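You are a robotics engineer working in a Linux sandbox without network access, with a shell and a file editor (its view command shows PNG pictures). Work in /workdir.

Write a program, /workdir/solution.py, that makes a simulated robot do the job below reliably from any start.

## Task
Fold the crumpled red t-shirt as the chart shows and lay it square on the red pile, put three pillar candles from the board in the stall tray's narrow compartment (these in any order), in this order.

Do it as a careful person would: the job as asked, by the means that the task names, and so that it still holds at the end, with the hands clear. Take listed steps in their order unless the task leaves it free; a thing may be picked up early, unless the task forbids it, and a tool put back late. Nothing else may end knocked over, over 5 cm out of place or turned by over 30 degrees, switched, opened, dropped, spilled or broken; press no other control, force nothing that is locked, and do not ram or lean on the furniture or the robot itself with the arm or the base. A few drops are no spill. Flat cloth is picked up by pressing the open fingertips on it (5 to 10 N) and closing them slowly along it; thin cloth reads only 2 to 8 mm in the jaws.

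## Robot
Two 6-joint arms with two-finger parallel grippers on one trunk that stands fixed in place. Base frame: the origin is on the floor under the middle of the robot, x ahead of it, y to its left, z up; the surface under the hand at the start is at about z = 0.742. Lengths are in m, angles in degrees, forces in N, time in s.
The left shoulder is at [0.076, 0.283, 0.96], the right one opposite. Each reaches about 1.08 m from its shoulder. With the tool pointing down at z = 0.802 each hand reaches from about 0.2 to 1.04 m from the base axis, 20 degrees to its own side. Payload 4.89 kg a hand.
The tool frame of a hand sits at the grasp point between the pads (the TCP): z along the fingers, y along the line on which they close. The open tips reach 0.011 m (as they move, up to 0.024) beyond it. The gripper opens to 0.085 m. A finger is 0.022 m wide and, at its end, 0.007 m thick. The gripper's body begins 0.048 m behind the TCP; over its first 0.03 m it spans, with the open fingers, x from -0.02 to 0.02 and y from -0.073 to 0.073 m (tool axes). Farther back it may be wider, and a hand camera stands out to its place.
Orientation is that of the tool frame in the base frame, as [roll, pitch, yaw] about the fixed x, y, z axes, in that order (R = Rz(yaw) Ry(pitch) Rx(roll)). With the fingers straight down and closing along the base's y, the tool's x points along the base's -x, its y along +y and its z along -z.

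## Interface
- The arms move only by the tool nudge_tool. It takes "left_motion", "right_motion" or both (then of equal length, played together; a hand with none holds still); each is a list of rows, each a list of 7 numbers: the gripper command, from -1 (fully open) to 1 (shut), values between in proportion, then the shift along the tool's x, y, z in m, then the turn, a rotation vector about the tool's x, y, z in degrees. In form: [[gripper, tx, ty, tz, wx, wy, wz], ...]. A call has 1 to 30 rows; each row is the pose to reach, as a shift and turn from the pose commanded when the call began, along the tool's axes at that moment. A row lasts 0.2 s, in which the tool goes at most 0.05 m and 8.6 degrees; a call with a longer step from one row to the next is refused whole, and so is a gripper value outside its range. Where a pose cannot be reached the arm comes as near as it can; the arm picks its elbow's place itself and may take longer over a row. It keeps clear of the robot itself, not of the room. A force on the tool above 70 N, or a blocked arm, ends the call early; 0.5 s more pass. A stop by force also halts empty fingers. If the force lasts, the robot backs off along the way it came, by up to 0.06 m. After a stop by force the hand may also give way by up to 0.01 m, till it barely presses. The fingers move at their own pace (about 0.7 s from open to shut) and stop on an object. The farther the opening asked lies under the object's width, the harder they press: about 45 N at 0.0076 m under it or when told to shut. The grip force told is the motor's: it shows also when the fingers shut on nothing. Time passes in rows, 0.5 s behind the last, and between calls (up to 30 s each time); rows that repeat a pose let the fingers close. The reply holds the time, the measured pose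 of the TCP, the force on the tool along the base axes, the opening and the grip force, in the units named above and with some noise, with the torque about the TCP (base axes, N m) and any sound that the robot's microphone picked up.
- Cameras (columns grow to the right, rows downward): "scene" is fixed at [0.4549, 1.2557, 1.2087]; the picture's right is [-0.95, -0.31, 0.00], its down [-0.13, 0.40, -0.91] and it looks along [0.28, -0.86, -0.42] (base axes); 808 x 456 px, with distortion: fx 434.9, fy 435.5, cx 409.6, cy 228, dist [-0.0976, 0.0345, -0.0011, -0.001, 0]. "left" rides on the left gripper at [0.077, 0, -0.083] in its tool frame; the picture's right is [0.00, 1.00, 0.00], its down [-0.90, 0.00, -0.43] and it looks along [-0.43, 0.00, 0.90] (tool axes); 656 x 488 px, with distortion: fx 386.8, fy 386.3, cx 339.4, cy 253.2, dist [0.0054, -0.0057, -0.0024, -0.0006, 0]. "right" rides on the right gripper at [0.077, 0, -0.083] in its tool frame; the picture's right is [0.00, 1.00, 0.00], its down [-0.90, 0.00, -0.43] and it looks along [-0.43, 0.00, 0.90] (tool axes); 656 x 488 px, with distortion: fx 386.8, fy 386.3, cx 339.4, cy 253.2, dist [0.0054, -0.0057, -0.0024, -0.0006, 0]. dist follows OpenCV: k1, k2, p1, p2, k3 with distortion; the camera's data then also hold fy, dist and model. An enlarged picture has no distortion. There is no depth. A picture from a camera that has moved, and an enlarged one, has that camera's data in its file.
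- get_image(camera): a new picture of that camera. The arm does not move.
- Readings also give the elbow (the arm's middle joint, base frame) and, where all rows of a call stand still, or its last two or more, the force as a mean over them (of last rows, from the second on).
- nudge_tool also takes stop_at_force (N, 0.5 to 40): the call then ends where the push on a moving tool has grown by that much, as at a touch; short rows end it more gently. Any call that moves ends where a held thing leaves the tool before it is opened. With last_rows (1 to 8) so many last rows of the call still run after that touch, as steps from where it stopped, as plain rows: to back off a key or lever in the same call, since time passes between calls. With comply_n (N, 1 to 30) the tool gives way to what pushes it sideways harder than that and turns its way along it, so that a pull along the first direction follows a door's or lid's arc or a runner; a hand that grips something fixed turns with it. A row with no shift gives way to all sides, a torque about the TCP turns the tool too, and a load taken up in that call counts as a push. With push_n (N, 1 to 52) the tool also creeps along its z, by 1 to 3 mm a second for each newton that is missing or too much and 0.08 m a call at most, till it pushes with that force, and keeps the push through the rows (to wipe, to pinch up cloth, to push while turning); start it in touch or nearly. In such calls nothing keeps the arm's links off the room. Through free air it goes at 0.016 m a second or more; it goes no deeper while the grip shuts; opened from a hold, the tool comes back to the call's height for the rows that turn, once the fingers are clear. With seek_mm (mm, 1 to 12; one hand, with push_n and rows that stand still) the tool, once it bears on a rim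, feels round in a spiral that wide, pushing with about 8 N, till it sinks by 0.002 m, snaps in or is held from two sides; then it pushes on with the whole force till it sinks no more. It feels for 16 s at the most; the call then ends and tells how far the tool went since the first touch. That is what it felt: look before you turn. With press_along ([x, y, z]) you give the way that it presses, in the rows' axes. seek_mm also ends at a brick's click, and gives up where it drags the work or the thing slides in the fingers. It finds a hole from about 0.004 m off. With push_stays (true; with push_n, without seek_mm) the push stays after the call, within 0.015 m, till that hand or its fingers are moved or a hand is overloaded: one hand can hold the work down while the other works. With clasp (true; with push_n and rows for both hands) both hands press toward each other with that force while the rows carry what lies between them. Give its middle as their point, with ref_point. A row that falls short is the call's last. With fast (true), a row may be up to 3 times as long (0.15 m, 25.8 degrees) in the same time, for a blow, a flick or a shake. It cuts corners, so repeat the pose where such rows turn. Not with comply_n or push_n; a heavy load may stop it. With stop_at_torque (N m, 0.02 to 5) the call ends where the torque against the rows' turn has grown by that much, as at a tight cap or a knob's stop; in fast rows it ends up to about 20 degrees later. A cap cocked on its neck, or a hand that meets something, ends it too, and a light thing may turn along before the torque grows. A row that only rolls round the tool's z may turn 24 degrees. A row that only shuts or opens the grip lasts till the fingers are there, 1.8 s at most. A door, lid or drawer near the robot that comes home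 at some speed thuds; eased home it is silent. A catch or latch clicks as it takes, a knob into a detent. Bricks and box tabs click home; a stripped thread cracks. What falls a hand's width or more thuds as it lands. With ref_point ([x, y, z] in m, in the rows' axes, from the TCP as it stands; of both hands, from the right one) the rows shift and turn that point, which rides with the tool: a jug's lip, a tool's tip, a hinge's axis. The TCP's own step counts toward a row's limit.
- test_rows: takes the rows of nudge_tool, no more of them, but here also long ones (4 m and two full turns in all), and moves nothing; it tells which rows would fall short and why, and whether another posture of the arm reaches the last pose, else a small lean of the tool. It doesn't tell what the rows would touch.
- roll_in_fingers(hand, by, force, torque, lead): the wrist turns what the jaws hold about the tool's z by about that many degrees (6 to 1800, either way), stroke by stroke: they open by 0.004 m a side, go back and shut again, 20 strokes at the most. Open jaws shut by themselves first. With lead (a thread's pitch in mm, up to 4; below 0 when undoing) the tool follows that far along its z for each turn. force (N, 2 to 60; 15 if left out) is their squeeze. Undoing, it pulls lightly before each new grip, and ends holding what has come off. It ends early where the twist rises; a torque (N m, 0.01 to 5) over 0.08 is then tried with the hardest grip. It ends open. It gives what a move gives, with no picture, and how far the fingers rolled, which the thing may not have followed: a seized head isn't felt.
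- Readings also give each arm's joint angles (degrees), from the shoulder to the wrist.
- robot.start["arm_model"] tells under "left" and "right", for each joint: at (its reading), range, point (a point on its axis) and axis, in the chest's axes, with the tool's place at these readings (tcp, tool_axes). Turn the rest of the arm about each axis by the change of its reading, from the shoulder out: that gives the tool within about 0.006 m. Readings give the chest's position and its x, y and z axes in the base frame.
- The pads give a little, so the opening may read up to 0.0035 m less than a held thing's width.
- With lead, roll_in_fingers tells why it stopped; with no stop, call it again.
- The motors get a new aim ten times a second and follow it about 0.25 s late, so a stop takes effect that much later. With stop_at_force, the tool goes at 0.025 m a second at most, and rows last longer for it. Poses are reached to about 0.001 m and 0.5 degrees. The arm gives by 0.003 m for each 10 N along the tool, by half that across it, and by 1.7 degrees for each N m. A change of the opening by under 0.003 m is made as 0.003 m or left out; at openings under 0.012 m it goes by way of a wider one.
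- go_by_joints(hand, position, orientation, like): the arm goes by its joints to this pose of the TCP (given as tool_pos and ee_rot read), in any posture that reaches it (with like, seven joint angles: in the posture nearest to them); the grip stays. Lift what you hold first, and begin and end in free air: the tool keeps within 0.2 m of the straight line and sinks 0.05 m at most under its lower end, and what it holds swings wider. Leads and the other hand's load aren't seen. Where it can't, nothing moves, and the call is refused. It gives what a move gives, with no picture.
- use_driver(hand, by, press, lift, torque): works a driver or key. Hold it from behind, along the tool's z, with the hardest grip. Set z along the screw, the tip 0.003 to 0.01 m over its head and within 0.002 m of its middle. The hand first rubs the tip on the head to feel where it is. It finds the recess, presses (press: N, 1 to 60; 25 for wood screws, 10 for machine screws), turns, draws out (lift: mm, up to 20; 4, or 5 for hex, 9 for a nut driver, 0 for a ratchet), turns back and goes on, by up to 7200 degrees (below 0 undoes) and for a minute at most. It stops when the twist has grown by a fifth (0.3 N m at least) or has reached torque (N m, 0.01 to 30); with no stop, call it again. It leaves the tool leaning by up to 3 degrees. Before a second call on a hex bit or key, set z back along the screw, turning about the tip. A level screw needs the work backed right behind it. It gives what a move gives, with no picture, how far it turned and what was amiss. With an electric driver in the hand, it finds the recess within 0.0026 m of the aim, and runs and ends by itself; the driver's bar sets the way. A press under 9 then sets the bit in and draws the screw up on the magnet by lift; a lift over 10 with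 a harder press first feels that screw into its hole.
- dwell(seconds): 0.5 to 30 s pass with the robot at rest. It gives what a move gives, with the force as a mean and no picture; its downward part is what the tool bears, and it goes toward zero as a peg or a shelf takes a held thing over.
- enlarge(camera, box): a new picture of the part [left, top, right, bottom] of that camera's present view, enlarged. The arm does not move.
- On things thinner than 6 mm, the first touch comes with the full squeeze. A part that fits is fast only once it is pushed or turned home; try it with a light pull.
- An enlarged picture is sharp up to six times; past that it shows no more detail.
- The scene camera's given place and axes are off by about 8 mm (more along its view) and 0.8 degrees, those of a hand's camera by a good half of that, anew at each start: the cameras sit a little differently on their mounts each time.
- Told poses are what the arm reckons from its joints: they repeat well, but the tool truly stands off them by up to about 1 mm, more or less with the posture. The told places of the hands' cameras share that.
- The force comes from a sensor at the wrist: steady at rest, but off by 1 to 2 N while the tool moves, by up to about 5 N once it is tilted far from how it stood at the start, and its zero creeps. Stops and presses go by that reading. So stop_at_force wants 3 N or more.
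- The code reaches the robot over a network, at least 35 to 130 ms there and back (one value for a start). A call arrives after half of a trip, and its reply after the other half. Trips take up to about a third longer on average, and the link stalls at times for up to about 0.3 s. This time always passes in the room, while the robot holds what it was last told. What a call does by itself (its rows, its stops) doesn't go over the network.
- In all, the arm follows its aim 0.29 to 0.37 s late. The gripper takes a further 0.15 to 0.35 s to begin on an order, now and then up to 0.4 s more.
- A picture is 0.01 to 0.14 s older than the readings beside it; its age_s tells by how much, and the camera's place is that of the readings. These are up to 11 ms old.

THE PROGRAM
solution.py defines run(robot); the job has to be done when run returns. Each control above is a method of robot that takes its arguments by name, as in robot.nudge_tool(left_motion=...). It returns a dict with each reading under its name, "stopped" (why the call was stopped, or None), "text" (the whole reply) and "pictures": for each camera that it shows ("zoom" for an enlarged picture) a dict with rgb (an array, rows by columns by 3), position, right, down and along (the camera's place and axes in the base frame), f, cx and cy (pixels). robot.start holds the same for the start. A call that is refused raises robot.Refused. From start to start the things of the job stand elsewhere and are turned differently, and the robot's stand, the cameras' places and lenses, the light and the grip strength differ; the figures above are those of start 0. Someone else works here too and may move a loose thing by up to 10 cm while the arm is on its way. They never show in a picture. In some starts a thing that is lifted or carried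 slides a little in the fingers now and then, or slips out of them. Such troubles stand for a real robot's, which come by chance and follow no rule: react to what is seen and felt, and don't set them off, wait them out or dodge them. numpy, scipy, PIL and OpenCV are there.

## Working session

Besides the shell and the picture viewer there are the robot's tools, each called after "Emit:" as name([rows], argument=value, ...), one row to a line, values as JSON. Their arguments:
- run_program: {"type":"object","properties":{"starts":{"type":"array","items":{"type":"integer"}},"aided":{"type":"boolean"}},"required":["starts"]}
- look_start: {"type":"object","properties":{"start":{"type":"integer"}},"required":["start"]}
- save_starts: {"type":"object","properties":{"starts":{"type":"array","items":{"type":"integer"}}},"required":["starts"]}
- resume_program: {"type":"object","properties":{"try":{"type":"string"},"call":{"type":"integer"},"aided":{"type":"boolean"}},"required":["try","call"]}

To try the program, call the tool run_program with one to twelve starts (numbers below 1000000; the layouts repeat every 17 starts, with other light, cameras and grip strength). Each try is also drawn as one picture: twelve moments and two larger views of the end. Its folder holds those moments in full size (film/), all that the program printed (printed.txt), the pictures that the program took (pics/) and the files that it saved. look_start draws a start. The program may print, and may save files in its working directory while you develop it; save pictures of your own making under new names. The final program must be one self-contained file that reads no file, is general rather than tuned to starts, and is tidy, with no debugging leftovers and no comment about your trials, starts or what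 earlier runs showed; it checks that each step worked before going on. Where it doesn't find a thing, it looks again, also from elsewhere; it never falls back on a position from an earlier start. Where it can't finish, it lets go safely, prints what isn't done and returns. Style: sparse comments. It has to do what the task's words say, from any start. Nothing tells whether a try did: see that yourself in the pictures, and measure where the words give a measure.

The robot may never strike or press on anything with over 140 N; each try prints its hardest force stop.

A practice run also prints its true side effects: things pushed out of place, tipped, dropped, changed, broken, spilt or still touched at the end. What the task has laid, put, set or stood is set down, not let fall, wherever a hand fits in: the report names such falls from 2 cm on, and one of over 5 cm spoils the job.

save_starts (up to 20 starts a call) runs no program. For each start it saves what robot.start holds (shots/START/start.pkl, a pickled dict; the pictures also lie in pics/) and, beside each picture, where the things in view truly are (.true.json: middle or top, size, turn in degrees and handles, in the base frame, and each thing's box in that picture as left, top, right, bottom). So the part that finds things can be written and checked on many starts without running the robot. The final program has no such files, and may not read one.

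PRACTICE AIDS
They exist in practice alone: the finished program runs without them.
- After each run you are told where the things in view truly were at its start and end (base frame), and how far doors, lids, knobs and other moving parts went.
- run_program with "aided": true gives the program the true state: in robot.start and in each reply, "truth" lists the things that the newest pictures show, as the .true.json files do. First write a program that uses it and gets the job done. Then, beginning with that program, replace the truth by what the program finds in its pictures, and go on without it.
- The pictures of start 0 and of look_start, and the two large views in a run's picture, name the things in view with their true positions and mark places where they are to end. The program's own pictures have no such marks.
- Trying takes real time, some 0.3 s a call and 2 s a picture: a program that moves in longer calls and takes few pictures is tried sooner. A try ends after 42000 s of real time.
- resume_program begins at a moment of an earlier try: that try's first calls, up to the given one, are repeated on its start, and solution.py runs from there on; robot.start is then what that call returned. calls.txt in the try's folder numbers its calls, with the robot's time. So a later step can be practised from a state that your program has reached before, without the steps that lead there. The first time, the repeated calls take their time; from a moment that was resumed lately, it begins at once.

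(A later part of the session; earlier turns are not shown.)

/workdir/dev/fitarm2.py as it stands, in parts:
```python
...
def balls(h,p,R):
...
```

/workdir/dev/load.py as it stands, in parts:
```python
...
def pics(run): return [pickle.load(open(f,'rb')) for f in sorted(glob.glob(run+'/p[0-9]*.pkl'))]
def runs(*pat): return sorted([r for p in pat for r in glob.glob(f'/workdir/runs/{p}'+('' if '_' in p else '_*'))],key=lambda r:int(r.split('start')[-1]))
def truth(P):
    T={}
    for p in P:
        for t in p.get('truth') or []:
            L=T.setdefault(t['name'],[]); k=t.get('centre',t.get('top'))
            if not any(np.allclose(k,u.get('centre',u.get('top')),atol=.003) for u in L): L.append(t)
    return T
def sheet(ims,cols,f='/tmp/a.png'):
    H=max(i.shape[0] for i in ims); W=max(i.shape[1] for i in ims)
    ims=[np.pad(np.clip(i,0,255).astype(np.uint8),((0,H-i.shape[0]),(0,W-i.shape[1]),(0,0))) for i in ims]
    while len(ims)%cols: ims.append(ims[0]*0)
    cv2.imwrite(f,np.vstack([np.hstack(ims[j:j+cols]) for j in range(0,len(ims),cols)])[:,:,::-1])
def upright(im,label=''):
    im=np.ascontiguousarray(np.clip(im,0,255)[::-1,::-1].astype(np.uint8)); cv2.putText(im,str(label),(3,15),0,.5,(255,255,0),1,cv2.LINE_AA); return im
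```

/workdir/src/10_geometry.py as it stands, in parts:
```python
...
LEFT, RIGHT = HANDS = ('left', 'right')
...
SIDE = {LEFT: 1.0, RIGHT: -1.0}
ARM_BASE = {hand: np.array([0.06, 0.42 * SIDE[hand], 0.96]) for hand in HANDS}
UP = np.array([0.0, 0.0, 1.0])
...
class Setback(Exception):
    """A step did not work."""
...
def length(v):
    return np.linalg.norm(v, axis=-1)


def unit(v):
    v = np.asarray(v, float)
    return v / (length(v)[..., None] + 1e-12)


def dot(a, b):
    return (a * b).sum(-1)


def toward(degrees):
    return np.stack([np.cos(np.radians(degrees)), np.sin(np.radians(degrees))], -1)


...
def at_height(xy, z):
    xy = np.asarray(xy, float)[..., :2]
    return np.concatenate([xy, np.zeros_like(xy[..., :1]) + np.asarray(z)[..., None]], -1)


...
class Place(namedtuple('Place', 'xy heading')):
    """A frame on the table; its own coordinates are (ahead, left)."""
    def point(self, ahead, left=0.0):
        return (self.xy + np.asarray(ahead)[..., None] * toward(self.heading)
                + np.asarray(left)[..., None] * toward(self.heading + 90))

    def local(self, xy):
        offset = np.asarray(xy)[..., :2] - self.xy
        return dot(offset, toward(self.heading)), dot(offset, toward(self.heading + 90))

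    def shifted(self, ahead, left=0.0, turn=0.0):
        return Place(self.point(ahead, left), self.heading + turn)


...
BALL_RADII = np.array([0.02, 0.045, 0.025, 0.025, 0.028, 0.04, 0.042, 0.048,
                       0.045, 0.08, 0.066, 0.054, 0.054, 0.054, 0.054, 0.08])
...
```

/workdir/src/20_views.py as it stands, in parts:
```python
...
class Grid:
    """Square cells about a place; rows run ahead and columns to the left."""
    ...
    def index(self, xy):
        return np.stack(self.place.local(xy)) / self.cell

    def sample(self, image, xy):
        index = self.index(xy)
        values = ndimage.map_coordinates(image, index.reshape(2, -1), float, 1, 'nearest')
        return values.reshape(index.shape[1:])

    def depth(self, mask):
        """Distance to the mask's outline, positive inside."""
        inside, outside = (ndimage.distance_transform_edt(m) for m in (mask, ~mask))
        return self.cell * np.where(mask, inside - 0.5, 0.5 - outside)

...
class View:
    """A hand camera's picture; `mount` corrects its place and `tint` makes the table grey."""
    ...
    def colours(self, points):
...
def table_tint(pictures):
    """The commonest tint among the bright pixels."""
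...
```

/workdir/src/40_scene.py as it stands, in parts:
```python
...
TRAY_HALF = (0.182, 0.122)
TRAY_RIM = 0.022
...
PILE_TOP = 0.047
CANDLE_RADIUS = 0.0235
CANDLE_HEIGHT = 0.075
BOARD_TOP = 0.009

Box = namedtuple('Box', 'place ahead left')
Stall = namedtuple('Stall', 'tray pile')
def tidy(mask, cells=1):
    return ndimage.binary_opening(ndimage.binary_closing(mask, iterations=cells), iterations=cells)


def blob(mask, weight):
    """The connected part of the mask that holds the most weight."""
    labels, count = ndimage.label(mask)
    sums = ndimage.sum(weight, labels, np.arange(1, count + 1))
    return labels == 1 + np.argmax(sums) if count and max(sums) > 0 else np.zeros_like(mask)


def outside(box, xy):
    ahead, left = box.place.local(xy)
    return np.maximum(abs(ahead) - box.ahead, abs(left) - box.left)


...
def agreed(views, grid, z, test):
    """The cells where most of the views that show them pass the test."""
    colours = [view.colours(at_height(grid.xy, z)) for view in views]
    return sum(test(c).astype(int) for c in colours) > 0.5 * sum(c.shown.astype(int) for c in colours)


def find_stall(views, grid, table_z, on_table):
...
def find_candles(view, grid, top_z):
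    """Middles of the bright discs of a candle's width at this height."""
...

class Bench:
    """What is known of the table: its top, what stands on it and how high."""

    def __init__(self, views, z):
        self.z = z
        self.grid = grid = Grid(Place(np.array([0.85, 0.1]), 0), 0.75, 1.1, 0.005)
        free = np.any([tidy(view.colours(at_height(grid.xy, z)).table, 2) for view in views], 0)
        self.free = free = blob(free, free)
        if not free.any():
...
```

View /tmp/a.png

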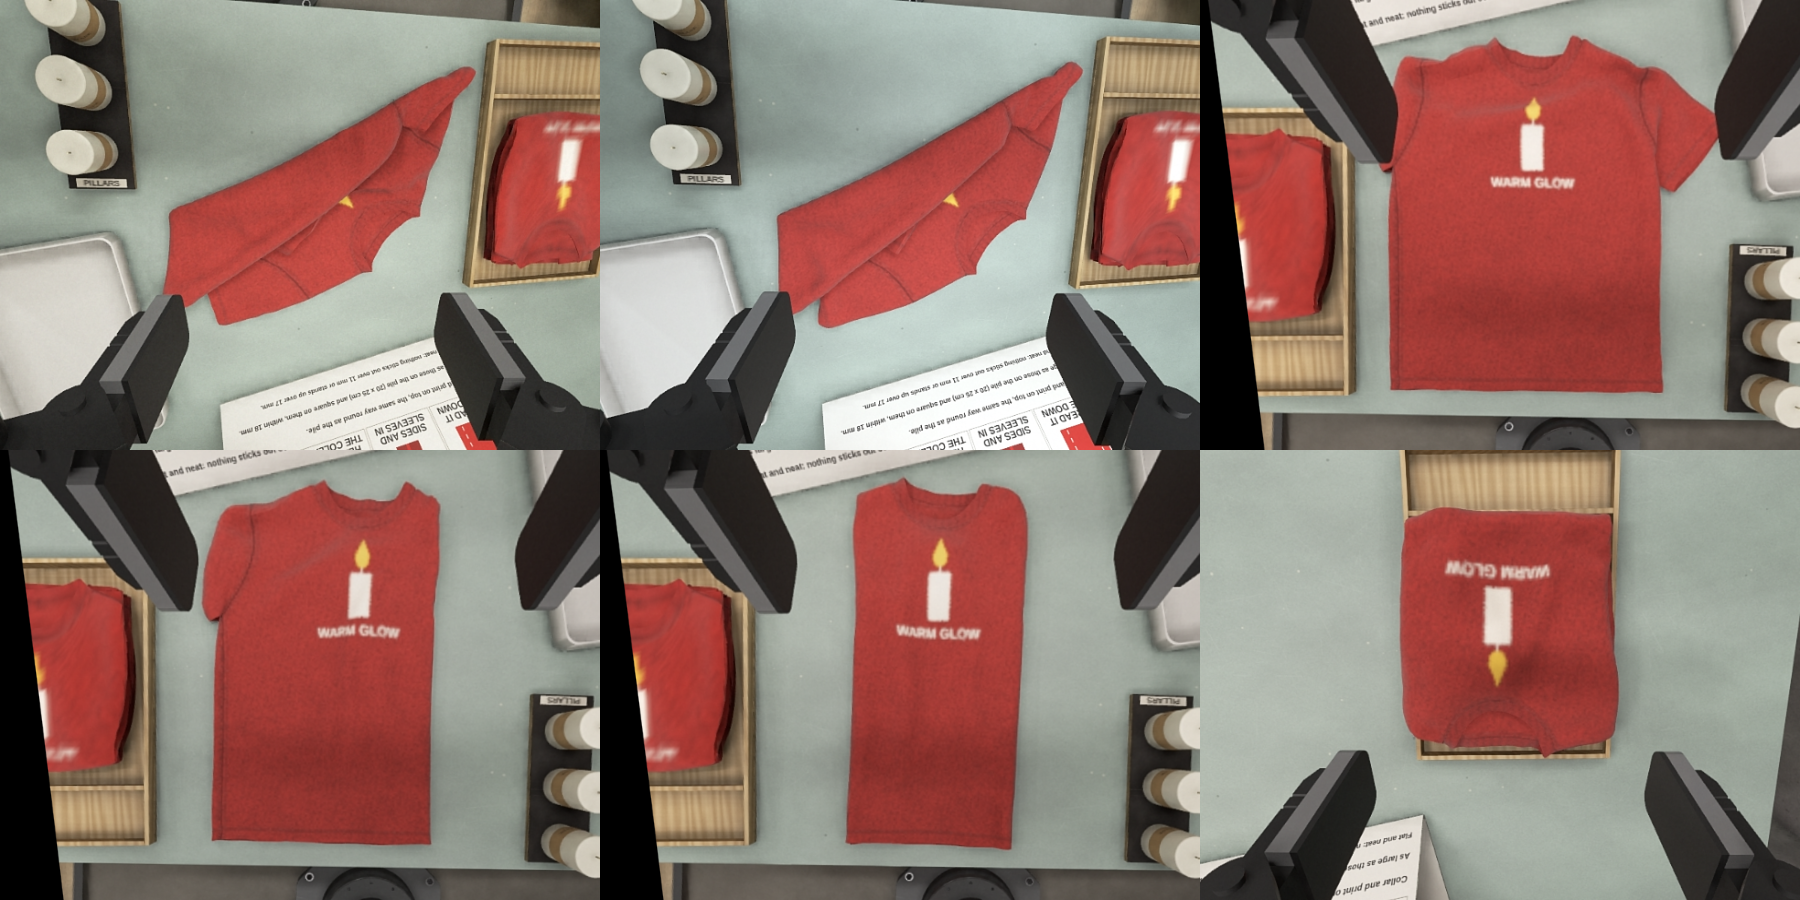

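```bash
cd /workdir && python3 - <<'E'
s=open('src/40_scene.py').read()
s=s[:s.index('class Bench:')]+'''def bare_table(views, z):
    bare = np.any([tidy(view.colours(at_height(ROOM.xy, z)).table, 2) for view in views], 0)
    if not bare.any():
        raise Setback('the table was not found')
    return blob(bare, bare)


class Bench:
    """What is known of the table: its top, what stands on it and how high."""

    def __init__(self, views, z):
        self.z = z
        bare = bare_table(views, z)
        corners = cv2.convexHull(np.int32(np.argwhere(bare)[:, ::-1]))
        self.edge = ROOM.depth(cv2.fillConvexPoly(np.zeros(ROOM.shape, np.uint8), corners, 1) > 0)
        self.stall = find_stall(views, ROOM, z, self.edge > -0.08)
        if self.stall is None:
            raise Setback('the stall tray was not found')
        things = (agreed(views, ROOM, z, lambda c: c.shown) & (self.edge > 0) & ~bare
                  & (outside(Box(self.stall.tray, *TRAY_HALF), ROOM.xy) > 0.015))
        things = tidy(ndimage.binary_fill_holes(tidy(things, 2)), 4)
        red = tidy(agreed(views, ROOM, z + 0.02, lambda c: c.red), 2)
        shirt = blob(red & things, red)
        if not shirt.any():
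            raise Setback('the shirt was not found')
        self.shirt = ROOM.xy[shirt].mean(0)
        near_candle = np.full(ROOM.shape, np.inf)
        fine, off_red = Grid(Place(np.array([0.65, 0.0]), 0), 0.5, 0.8, 0.0025), -ROOM.depth(red)
        for view in views:
            for xy in find_candles(view, fine, z + BOARD_TOP + CANDLE_HEIGHT):
                if self.inside(xy) > 0 and ROOM.sample(off_red, xy) > 0.04:
                    near_candle = np.minimum(near_candle, length(ROOM.xy - xy))
        # Unknown things are taken to be about as tall as they are wide.
        unknown = np.clip(2.5 * ROOM.depth(things), 0, 0.3) * (length(ROOM.xy - self.shirt) > 0.21)
        self.relief = np.select([near_candle < CANDLE_RADIUS, near_candle < 0.06],
                                [BOARD_TOP + CANDLE_HEIGHT, BOARD_TOP * things],
                                np.maximum(unknown, 0.038 * things))
        self.room = -ROOM.depth(self.relief > 0)
        self.tall_room = -ROOM.depth(self.relief > 0.04)
        self.set_stall(self.stall)

    def set_stall(self, stall):
        self.stall = stall
        heights = np.maximum.reduce([self.relief, TRAY_RIM * (self.off_tray(ROOM.xy) < 0),
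                                     (PILE_TOP + 0.02) * (outside(stall.pile, ROOM.xy) < 0)])
        self.heights = self.z + ndimage.maximum_filter(heights, 5)

    def inside(self, xy):
        return ROOM.sample(self.edge, xy)

    def off_tray(self, xy):
        return outside(Box(self.stall.tray, *TRAY_HALF), xy)

    def off_things(self, xy):
        return ROOM.sample(self.room, xy)

    def off_tall(self, xy):
        return ROOM.sample(self.tall_room, xy)

    def clear(self, xy):
        return np.minimum(self.off_things(xy), self.off_tray(xy))

    def headroom(self, balls):
        """Each ball's height over what is under it."""
        underside = np.vstack([-UP, at_height(0.75 * toward(np.arange(0, 360, 72)), -0.66)])
        points = balls[..., None, :] + BALL_RADII[:, None, None] * underside
        return (points[..., 2] - ROOM.sample(self.heights, points)).min(-1)
'''
s=s.replace("BOARD_TOP = 0.009\n","BOARD_TOP = 0.009\nROOM = Grid(Place(np.array([0.85, 0.1]), 0), 0.75, 1.1, 0.005)\n")
open('src/40_scene.py','w').write(s)
E
cat > src/45_shirt.py <<'E'


# ---------------------------------------------------------------- the shirt's shape
# Its frame lies between the collar's two corners and heads from hem to collar.

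HEM = -0.472
BODY = 0.18  # half widths
FOLDED = 0.101
FOLD_LINE = 0.096
SHOULDER = (-0.062, 0.14)
TUCK_GRIPS = (-0.06, -0.44)
TUCK_DRAG = 0.03
WAIST = -0.228
WAIST_GRIP = 0.076
PACKET = 0.12  # half length


def polyline(*corners, step=0.03):
    return np.concatenate([np.linspace(a, b, int(length(np.subtract(b, a)) / step) + 2)
                           for a, b in zip(corners, corners[1:])])


def mirrored(points):
    return np.concatenate([points, points * (1, -1)])


def rim(back, front, half_width):
    return mirrored(polyline((back, 0), (back, half_width), (front, half_width), (front, 0), step=0.05))


SLEEVE = polyline((-0.042, 0.157), (-0.11, 0.255), (-0.2, 0.195))
E
cat > src/50_layout.py <<'E'


# ---------------------------------------------------------------- where to work

Layout = namedtuple('Layout', 'cost flat tucks')
Handover = namedtuple('Handover', 'cost tray rest')
TABLE_BOUNDS = [(0.3, 1.1), (-0.7, 0.7), (-60, 60)]
SLIDE_BOUNDS = [(-0.4, 0.4), (-0.5, 0.5), (-50, 50)]
DRAG_BOUNDS = [(0, 0.16), (0, 0.16)]
# The pile stays, is slid nearer, or is slid nearer once the packet has been made aside.
HANDOVERS = [(0, []), (3, SLIDE_BOUNDS), (14, SLIDE_BOUNDS + TABLE_BOUNDS)]


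def cheapest(cost, bounds):
    if not bounds:
        return float(np.min(cost(np.zeros((0, 1, 1))))), []
    found = min((optimize.differential_evolution(
        lambda x: cost(x[..., None]), bounds, 'randtobest1bin', maxiter=25 * len(bounds),
        popsize=180 // len(bounds), tol=0.01, atol=0.03, recombination=0.9, seed=seed,
        polish=False, updating='deferred', vectorized=True) for seed in range(2)), key=lambda r: r.fun)
    return found.fun, found.x


def place_from(x):
    return Place(np.stack(x[:2], -1), x[2])


def excess(amount, scale):
    return (np.maximum(amount, 0).max(-1) / scale) ** 2


def reach_cost(hand, xy, lean_line=None):
    """Leaning adds reach; a pinching hand can lean along one line only."""
    offset = xy - ARM_BASE[hand][:2]
    gain = 1.25 if lean_line is None else abs(dot(unit(offset), toward(lean_line)))
    distance = length(offset)
    return (excess(distance - 0.915 - 0.095 * gain, 0.007) + excess(distance - 0.88, 0.13)
            + excess(0.39 - distance, 0.01) + excess(0.29 - xy[..., 0], 0.01))


def pair_cost(place, ahead, half_span, lean_line=None):
    return sum(reach_cost(h, place.point(ahead, SIDE[h] * half_span), lean_line) for h in HANDS)


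def crowding(gaps, least=0.008):
    return excess(least - gaps, 0.007) + excess(least + 0.03 - gaps, 0.05)


def after_tuck(shirt, side, drags):
    """Where the shirt lies once its two grips have been drawn outward by so much more."""
    turn = side * (drags[0] - drags[1]) / np.subtract(*TUCK_GRIPS)
    middle = np.mean(TUCK_GRIPS)
    return shirt.shifted(middle, side * (TUCK_DRAG + sum(drags) / 2), np.degrees(turn)).shifted(-middle)


def flat_cost(bench, shirt):
    body, sleeves = (shirt.point(*part.T) for part in (rim(HEM, -0.02, BODY), mirrored(SLEEVE)))
    return (crowding(bench.clear(body), 0.0) + crowding(bench.off_tall(body), 0.015)
            + crowding(bench.off_tall(sleeves)) + excess(-bench.clear(sleeves), 0.05)
            + excess(-bench.inside(body), 0.07) + pair_cost(shirt, [-0.5, SHOULDER[0]], SHOULDER[1]))


def tuck_cost(bench, shirt, side, drags):
    after = after_tuck(shirt, side, drags)
    line = side * FOLD_LINE
    reach = [sum(reach_cost(hand, shirt.point([ahead], line), shirt.heading)
                 + 0.5 * reach_cost(hand, shirt.point([ahead], line - 0.17 * side))
                 + 0.5 * reach_cost(hand, after.point([ahead], line))
                 for hand, ahead in zip(hands, TUCK_GRIPS)) for hands in (HANDS, HANDS[::-1])]
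    return (np.minimum(*reach) + crowding(bench.clear(after.point(*rim(HEM, 0, FOLDED + 0.02).T)))
            + excess(0.02 - bench.inside(shirt.point([TUCK_GRIPS[1]], line)), 0.018)
            + excess(-bench.inside(after.point([HEM], line)), 0.05)
            + excess(sum(drags), 0.2) + excess(abs(drags[0] - drags[1]), 0.07))


def handover_places(bench, x):
    return (bench.stall.tray.shifted(*x[:3]) if len(x) else None), (place_from(x[3:]) if len(x) > 3 else None)


def carried_along(place, before, after):
    return after.shifted(*before.local(place.xy), place.heading - before.heading)


def handover_cost(bench, cloth, grip, x):
    """Of taking the cloth in this box, so far ahead of its middle, to the pile."""
    def carry(box, ahead, goal):
        return (pair_cost(box.place, [ahead], WAIST_GRIP, box.place.heading + 90)
                + pair_cost(goal, [-PACKET, PACKET], WAIST_GRIP))

    tray, rest = handover_places(bench, x)
    home, pile = bench.stall.tray, bench.stall.pile.place
    if tray is None:
        return carry(cloth, grip, pile)
    cost = excess(np.hypot(*x[:2]), 0.3) + excess(abs(x[2]), 30)
    if rest is not None:
        packet = rest.point(*rim(-PACKET - 0.02, PACKET + 0.01, FOLDED + 0.005).T)
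        cost = cost + carry(cloth, grip, rest) + crowding(np.minimum(bench.clear(packet), bench.inside(packet)))
        cloth, grip = Box(rest, PACKET + 0.005, FOLDED + 0.005), 0.02 - PACKET
    for share in (0.6, 1):
        place = home.shifted(*share * x[:3])
        border = place.point(*rim(-TRAY_HALF[0], *TRAY_HALF).T)
        cost = (cost + crowding(np.minimum(bench.off_things(border), outside(cloth, border)), 0.015)
                + excess(0.11 - bench.inside(place.point([0])), 0.01) + excess(-bench.inside(border), 0.07))
    return cost + carry(cloth, grip, carried_along(pile, home, tray))


def plan_handover(bench, cloth, grip, ways=HANDOVERS):
    plans = []
    for bother, bounds in ways:
        if all(plan.cost > bother for plan in plans):
            cost, x = cheapest(lambda x: handover_cost(bench, cloth, grip, x), bounds)
            plans.append(Handover(cost + bother, *handover_places(bench, x)))
    return min(plans, key=lambda plan: plan.cost)


def plan_layout(bench):
    """Where to spread the shirt, and which side to tuck first, so that all later grips are in reach."""
    def cost(x, first):
        shirt = place_from(x)
        total = flat_cost(bench, shirt)
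        for side, drags in (first, x[3:5]), (-first, x[5:7]):
            total = total + tuck_cost(bench, shirt, side, drags)
            shirt = after_tuck(shirt, side, drags)
        return total + handover_cost(bench, Box(shirt.shifted(HEM / 2), -HEM / 2, FOLDED), 0, x[7:])

    plans = []
    for (bother, bounds), first in itertools.product(HANDOVERS, (1, -1)):
        if all(plan.cost > bother for plan in plans):
            total, x = cheapest(lambda x: cost(x, first), TABLE_BOUNDS + 2 * DRAG_BOUNDS + bounds)
            plans.append(Layout(total + bother, place_from(x), [(first, x[3:5]), (-first, x[5:7])]))
    return min(plans, key=lambda plan: plan.cost)
E
cat > dev/benches.py <<'E'
exec(open('/workdir/dev/load.py').read())
M=pickle.load(open('/tmp/mounts.pkl','rb')); ims=[]; B={}
for run in runs('036','037'):
    P=pics(run); T=truth(P); zt=T['pillar candle'][0]['foot_top_z'][0]-.009
    tint={h:table_tint([p for p in P if p['cam']==h]) for h in HANDS}
    V=[View(p,M[run][p['cam']],tint[p['cam']]) for p in P]
    b=Bench(V,zt); B[int(run.split('start')[-1])]=b.__dict__
pickle.dump(B,open('/tmp/benches.pkl','wb'))
E
cat > dev/layouts.py <<'E'
exec(open('/workdir/dev/load.py').read())
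B=pickle.load(open('/tmp/benches.pkl','rb')); ims=[]; PL={}
g=Grid(Place(np.array([0.75, 0.1]), 0), 0.55, 0.8, 0.0042)
def draw(im,pts,c): cv2.polylines(im,[np.int32(g.index(pts).T[:,::-1]*16)],True,c,1,cv2.LINE_AA,4)
def rect(p,a0,a1,l): return p.point(np.array([a0,a0,a1,a1]),np.array([-l,l,l,-l]))
for k in map(int,sys.argv[1:] or B):
    b=Bench.__new__(Bench); b.__dict__=B[k]
    t0=time.time(); L=plan_layout(b); s=L.flat
    h=g.sample(b.heights-b.z,g.xy); im=np.dstack([60*(b.inside(g.xy)>0)+np.sqrt(abs(h))*400]*3).clip(0,255).astype(np.uint8)
    for hd,c in((LEFT,(0,150,0)),(RIGHT,(0,100,255))):
        for R in(.927,1.03): im[abs(length(g.xy-ARM_BASE[hd][:2])-R)<.002]=c
    draw(im,rect(s,HEM,-.03,BODY),(255,0,0))
    for sg in(1,-1): draw(im,s.point(*(SLEEVE*(1,sg)).T),(255,0,0))
    parts=[float(flat_cost(b,s))]
    for side,d in L.tucks: parts.append(float(tuck_cost(b,s,side,d[:,None])));s=after_tuck(s,side,d)
    draw(im,rect(s,HEM,0,FOLDED),(255,255,0))
    H=plan_handover(b,Box(s.shifted(HEM/2),-HEM/2,FOLDED),0); PL[k]=(L,H)
    if H.tray is not None: draw(im,rect(H.tray,-TRAY_HALF[0],*TRAY_HALF),(0,255,255))
    if H.rest is not None: draw(im,rect(H.rest,-PACKET,PACKET,FOLDED),(255,0,255))
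    print(k,'%.0fs cost %.1f'%(time.time()-t0,L.cost),np.round(parts+[H.cost],1),L.flat.xy.round(2),round(L.flat.heading),[(a,d.round(2).tolist()) for a,d in L.tucks],H.tray is not None,H.rest is not None)
    ims.append(upright(im,k))
pickle.dump(PL,open('/tmp/plans.pkl','wb'))
sheet(ims,5)
E
python3 dev/benches.py && python3 dev/layouts.py
```

```text
Traceback (most recent call last):
TypeError: cheapest.<locals>.<genexpr>.<lambda>() takes 1 positional argument but 15 were given

The above exception was the direct cause of the following exception:

Traceback (most recent call last):
TypeError: The map-like callable must be of the form f(func, iterable)

The above exception was the direct cause of the following exception:

Traceback (most recent call last):
  File "/workdir/dev/layouts.py", line 8, in <module>
    t0=time.time(); L=plan_layout(b); s=L.flat
                      ~~~~~~~~~~~^^^
  File "/workdir/src/50_layout.py", line 129, in plan_layout
    total, x = cheapest(lambda x: cost(x, first), TABLE_BOUNDS + 2 * DRAG_BOUNDS + bounds)
               ~~~~~~~~^^^^^^^^^^^^^^^^^^^^^^^^^^^^^^^^^^^^^^^^^^^^^^^^^^^^^^^^^^^^^^^^^^^
  File "/workdir/src/50_layout.py", line 17, in cheapest
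    found = min((optimize.differential_evolution(
  File "/workdir/src/50_layout.py", line 17, in <genexpr>
    found = min((optimize.differential_evolution(
                 ~~~~~~~~~~~~~~~~~~~~~~~~~~~~~~~^
RuntimeError: The map-like callable must be of the form f(func, iterable), returning a sequence of numbers the same length as 'iterable'
```

View /tmp/a.png

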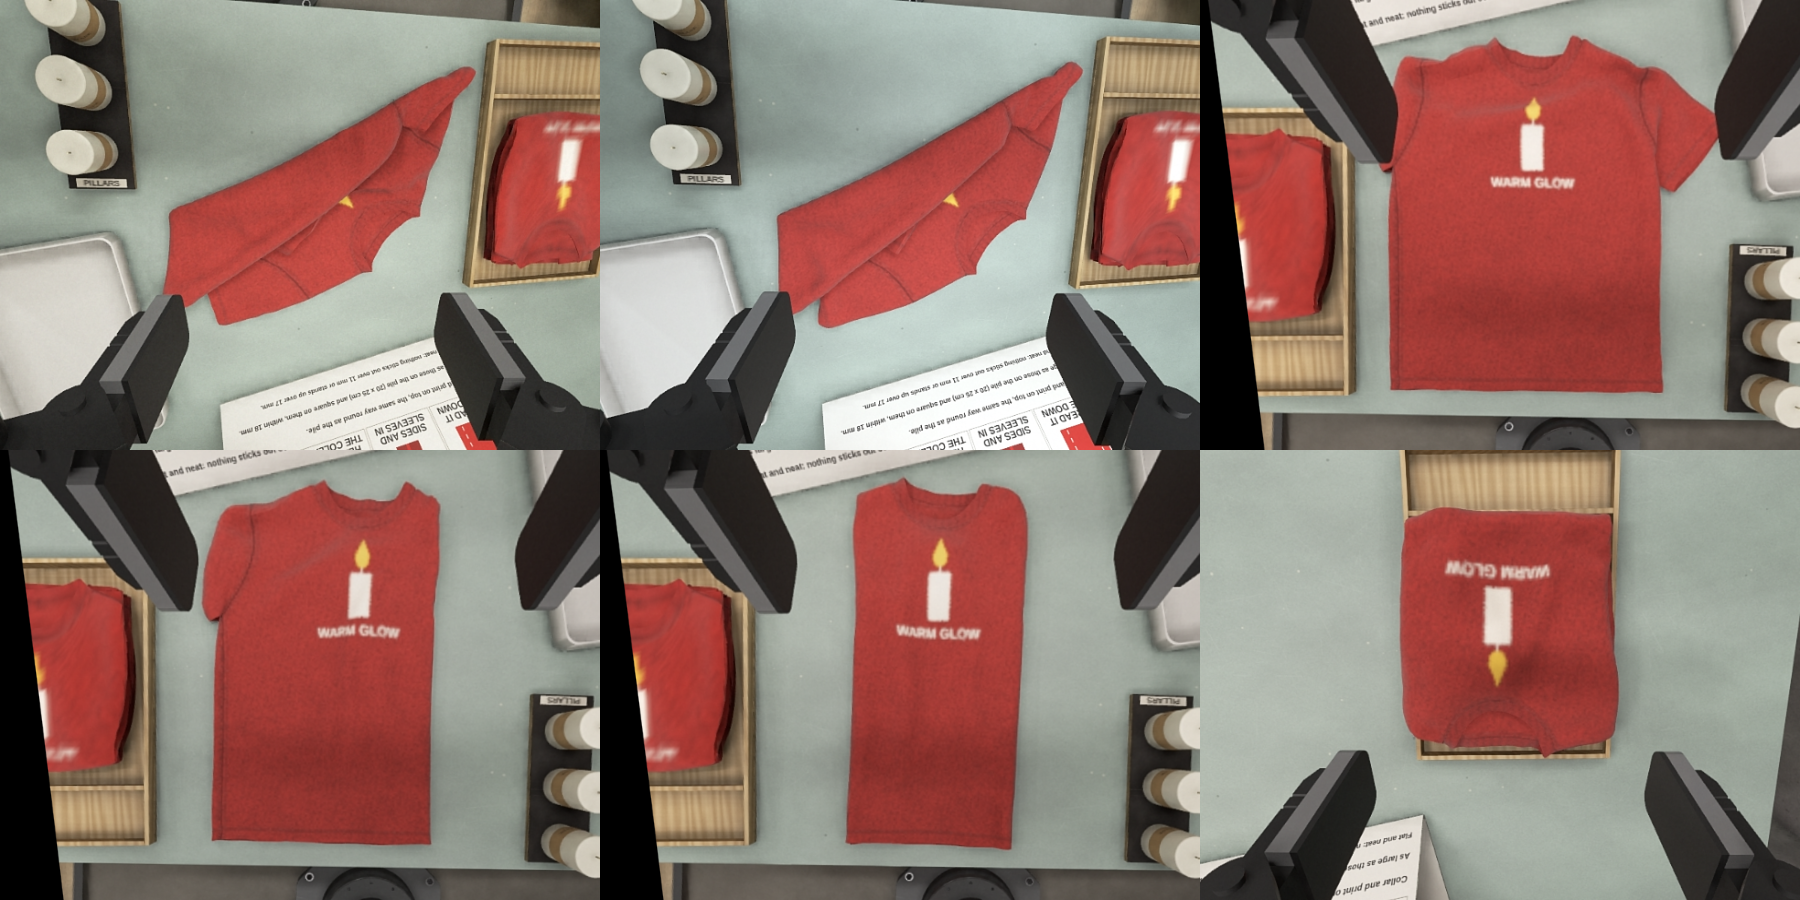

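```bash
cd /workdir && python3 - <<'E'
s=open('src/50_layout.py').read()
s=s[:s.index('def cheapest')]+'''def cheapest(cost, bounds, count=200):
    """Differential evolution; the cost function rates a whole population at once."""
    rng = np.random.default_rng(0)
    low, high = np.reshape(bounds, (-1, 2)).T
    x = rng.uniform(low, high, (count, len(low)))
    costs = cost(x.T[..., None]) + np.zeros(count)
    for _ in range(20 * len(low)):
        leaders = x[rng.choice(np.argsort(costs)[:count // 4], count)]
        step = leaders - x + rng.permutation(x) - rng.permutation(x)
        trial = np.clip(x + rng.uniform(0.4, 0.9, (count, 1)) * step, (x + low) / 2, (x + high) / 2)
        trial_costs = cost(trial.T[..., None])
        better = trial_costs < costs
        x[better], costs[better] = trial[better], trial_costs[better]
    return costs.min(), x[costs.argmin()]


'''+s[s.index('def place_from'):]
open('src/50_layout.py','w').write(s)
E
python3 dev/layouts.py 2>&1 | tail -20
```

```text
0 16s cost 28.5 [ 2.2  2.1  2.2 22. ] [0.96 0.32] -11 [(-1, [0.02, 0.06]), (1, [0.0, 0.0])] True True
1 8s cost 3.1 [0.  0.  0.  3.1] [0.88 0.04] 1 [(1, [0.0, 0.0]), (-1, [0.0, 0.0])] False False
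2 8s cost 6.2 [1.6 0.3 0.6 3.8] [ 1.02 -0.2 ] -7 [(-1, [0.03, 0.01]), (1, [0.0, 0.0])] True False
3 3s cost 2.3 [0.3 0.3 0.2 1.5] [0.87 0.09] 6 [(-1, [0.0, 0.02]), (1, [0.01, 0.0])] False False
4 8s cost 3.4 [0.  0.  0.  3.4] [0.87 0.01] -16 [(1, [0.0, 0.0]), (-1, [0.02, 0.02])] True False
5 9s cost 5.7 [0.6 0.  0.  5. ] [0.77 0.1 ] 37 [(1, [0.0, 0.0]), (-1, [0.0, 0.0])] True False
6 8s cost 4.2 [0.2 0.2 0.  3.7] [ 0.9  -0.08] -31 [(-1, [0.04, 0.03]), (1, [0.0, 0.0])] True False
7 8s cost 3.5 [0.5 0.  0.  3.1] [0.86 0.01] 3 [(1, [0.0, 0.0]), (-1, [0.0, 0.0])] True False
8 17s cost 19.7 [ 0.9  1.3  0.5 17. ] [0.87 0.38] -10 [(-1, [0.04, 0.08]), (1, [0.01, 0.0])] True True
9 7s cost 3.7 [1.6 0.1 0.2 1.8] [ 0.99 -0.25] -12 [(-1, [0.01, 0.01]), (1, [0.0, 0.0])] False False
10 8s cost 4.8 [0.5 0.2 0.1 3.9] [ 0.91 -0.12] -34 [(-1, [0.02, 0.02]), (1, [0.0, 0.0])] True False
11 8s cost 3.4 [0.  0.  0.  3.4] [ 0.85 -0.02] -19 [(-1, [0.01, 0.01]), (1, [0.0, 0.0])] True False
12 3s cost 1.5 [0.1 0.3 0.1 1. ] [ 0.83 -0.02] -4 [(1, [0.02, 0.03]), (-1, [0.01, 0.0])] False False
13 8s cost 3.6 [0.1 0.  0.  3.5] [0.88 0.08] 4 [(1, [0.0, 0.0]), (-1, [0.01, 0.01])] True False
14 15s cost 17.5 [2.7 3.6 6.  5.1] [ 1.07 -0.12] 0 [(-1, [0.05, 0.02]), (1, [0.0, 0.01])] True False
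15 7s cost 4.9 [2.3 0.3 0.6 1.7] [ 1.02 -0.19] -11 [(-1, [0.01, 0.01]), (1, [0.0, 0.0])] False False
16 8s cost 3.6 [0.  0.1 0.1 3.4] [0.82 0.05] 8 [(1, [0.0, 0.01]), (-1, [0.01, 0.01])] True False
```

View /tmp/a.png

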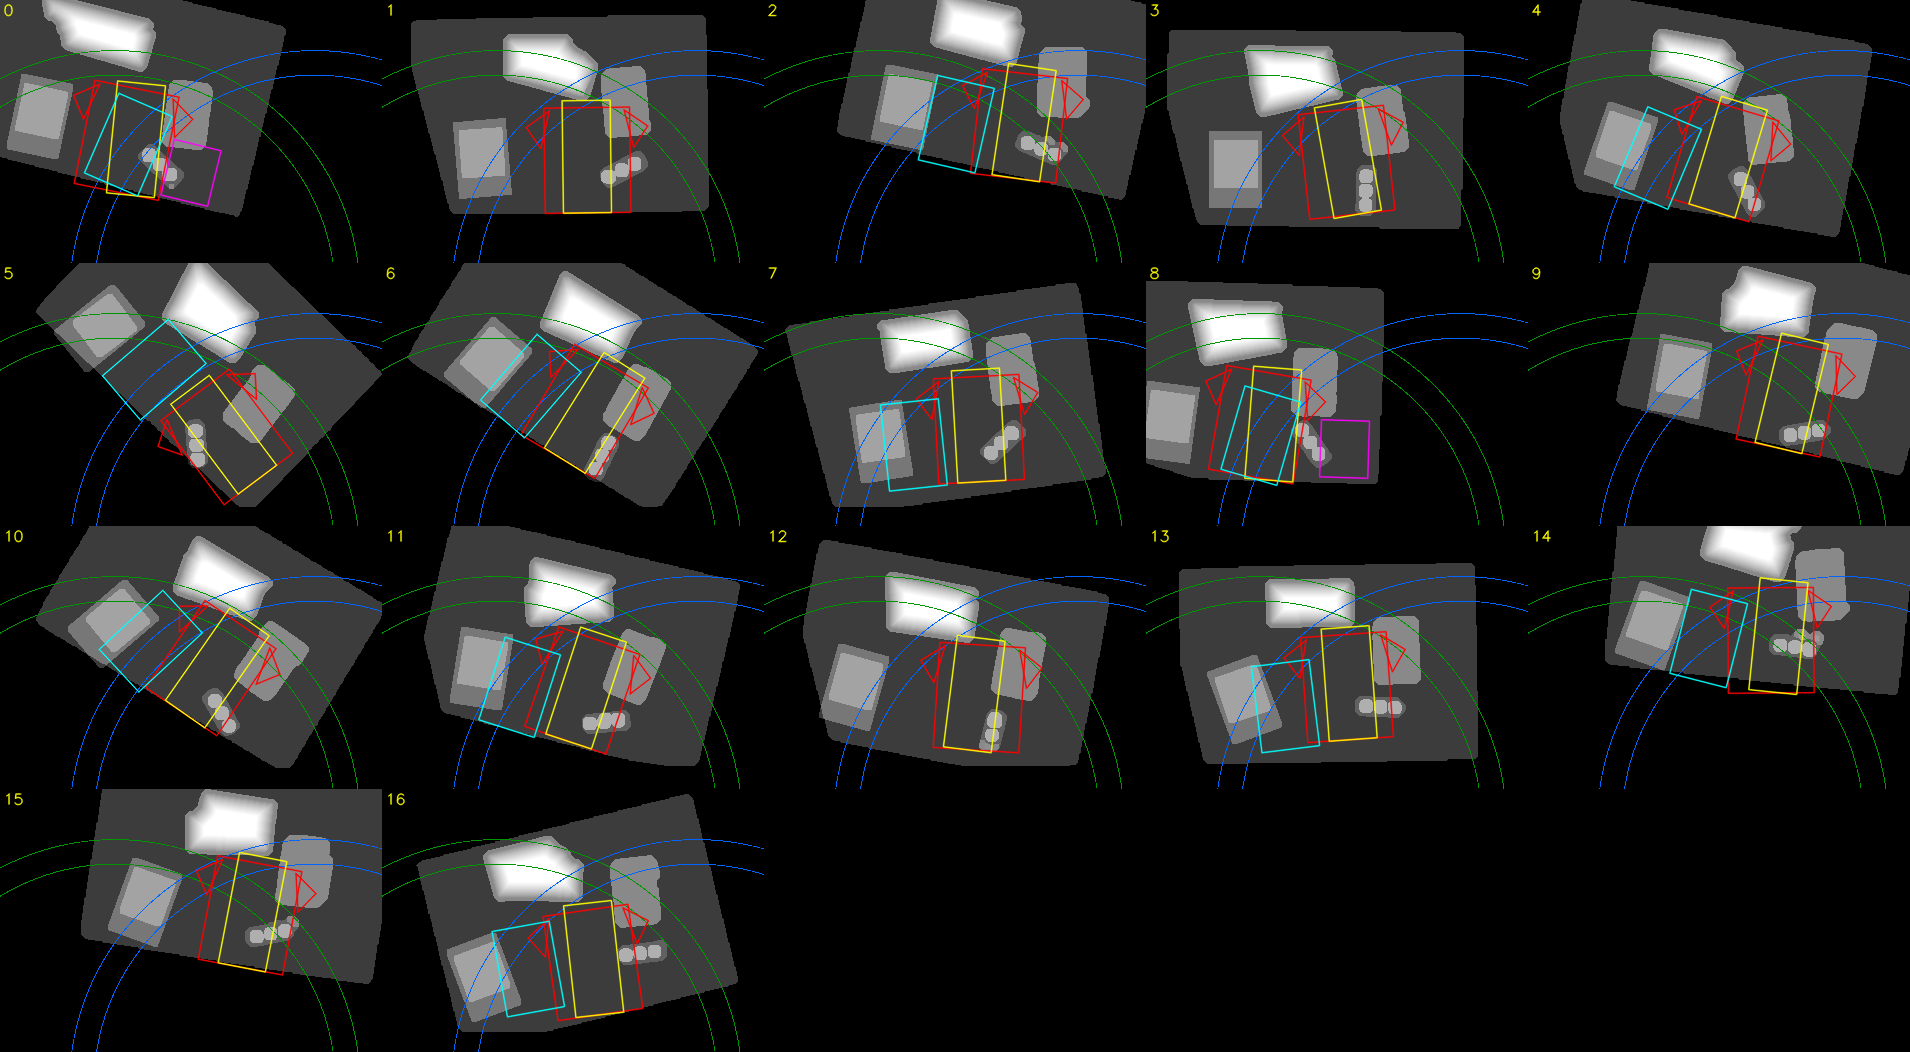

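```bash
cd /workdir && cat > /tmp/t.py <<'E'
exec(open('/workdir/dev/load.py').read())
B=pickle.load(open('/tmp/benches.pkl','rb')); PL=pickle.load(open('/tmp/plans.pkl','rb'))
b=Bench.__new__(Bench); b.__dict__=B[1]; s=PL[1][0].flat
p=rim(HEM,-.02,BODY); print(np.c_[p,s.point(*p.T),b.off_things(s.point(*p.T))][::3]); print(b.room.min(),b.room.max(),b.shirt)
E
python3 /tmp/t.py
```

```text
[[-0.472   0.      0.4086  0.0369  0.2593]
 [-0.472   0.135   0.4069  0.1719  0.3861]
 [-0.4268  0.18    0.4515  0.2174  0.4183]
 [-0.2912  0.18    0.5871  0.2192  0.4015]
 [-0.1556  0.18    0.7227  0.2209  0.2706]
 [-0.02    0.18    0.8583  0.2226  0.1407]
 [-0.02    0.09    0.8594  0.1326  0.116 ]
 [-0.472  -0.      0.4086  0.0369  0.2593]
 [-0.472  -0.135   0.4103 -0.0981  0.1441]
 [-0.4268 -0.18    0.4561 -0.1425  0.0809]
 [-0.2912 -0.18    0.5917 -0.1408  0.0691]
 [-0.1556 -0.18    0.7273 -0.1391  0.0831]
 [-0.02   -0.18    0.8629 -0.1373  0.0654]
 [-0.02   -0.09    0.8617 -0.0473  0.0661]]
-0.1320362404707371 1.305647545195113 [ 0.8966 -0.2967]
```

```bash
cd /workdir && sed -i 's/h=g.sample(b.heights/h=ROOM.sample(b.heights/' dev/layouts.py && python3 dev/layouts.py >/dev/null 2>&1
```

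```text
(no output)
```

View /tmp/a.png

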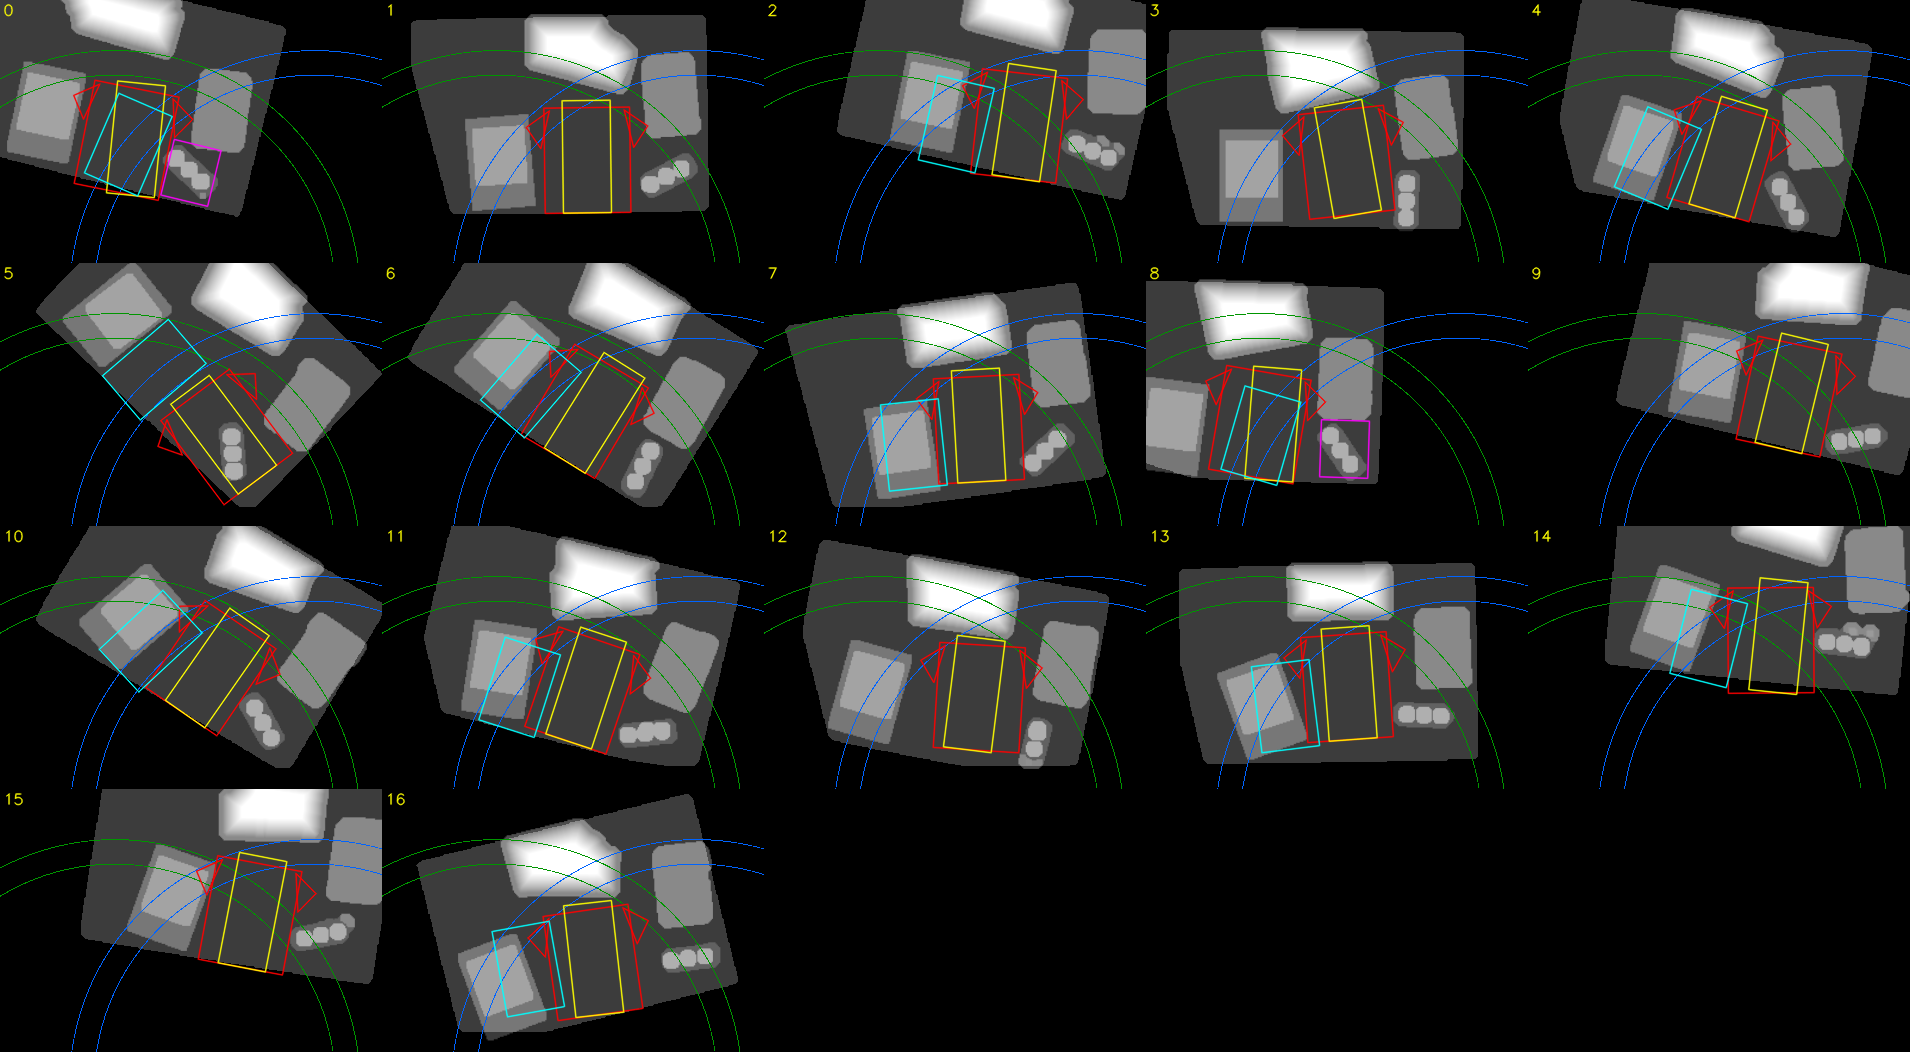

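```bash
cd /workdir && python3 - <<'E'
s=open('src/45_shirt.py').read()
s=s[:s.index('def rim')]+'''def patch(back, front, half_width):
    """Points all over a rectangle, as (ahead, left)."""
    axes = [np.linspace(a, b, int((b - a) / 0.065) + 2) for a, b in ((back, front), (-half_width, half_width))]
    return np.reshape(np.meshgrid(*axes), (2, -1))


'''+s[s.index('SLEEVE = '):]
open('src/45_shirt.py','w').write(s)
import re
s=open('src/50_layout.py').read()
s=s.replace("body, sleeves = (shirt.point(*part.T) for part in (rim(HEM, -0.02, BODY), mirrored(SLEEVE)))","body, sleeves = shirt.point(*patch(HEM, -0.02, BODY)), shirt.point(*mirrored(SLEEVE).T)")
s=re.sub(r"\*rim\((.*?)\)\.T",r"*patch(\1)",s)
open('src/50_layout.py','w').write(s)
E
python3 dev/layouts.py 0 5 8 14 2 2>&1 | tail
```

```text
0 17s cost 32.2 [ 2.2  1.2  1.  21.4] [0.97 0.32] -9 [(-1, [0.01, 0.04]), (1, [0.0, 0.0])] True True
5 8s cost 7.5 [1.  0.7 0.4 5.4] [ 0.93 -0.1 ] -46 [(-1, [0.04, 0.04]), (1, [0.0, 0.0])] True False
8 17s cost 20.3 [ 0.9  1.4  0.5 17.6] [0.87 0.39] -9 [(-1, [0.05, 0.08]), (1, [0.02, 0.01])] True True
14 15s cost 17.5 [2.8 3.6 6.  5.1] [ 1.07 -0.12] 0 [(-1, [0.05, 0.02]), (1, [0.0, 0.01])] True False
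2 8s cost 6.2 [1.6 0.3 0.6 3.8] [ 1.02 -0.2 ] -7 [(-1, [0.02, 0.01]), (1, [0.0, 0.0])] True False
```

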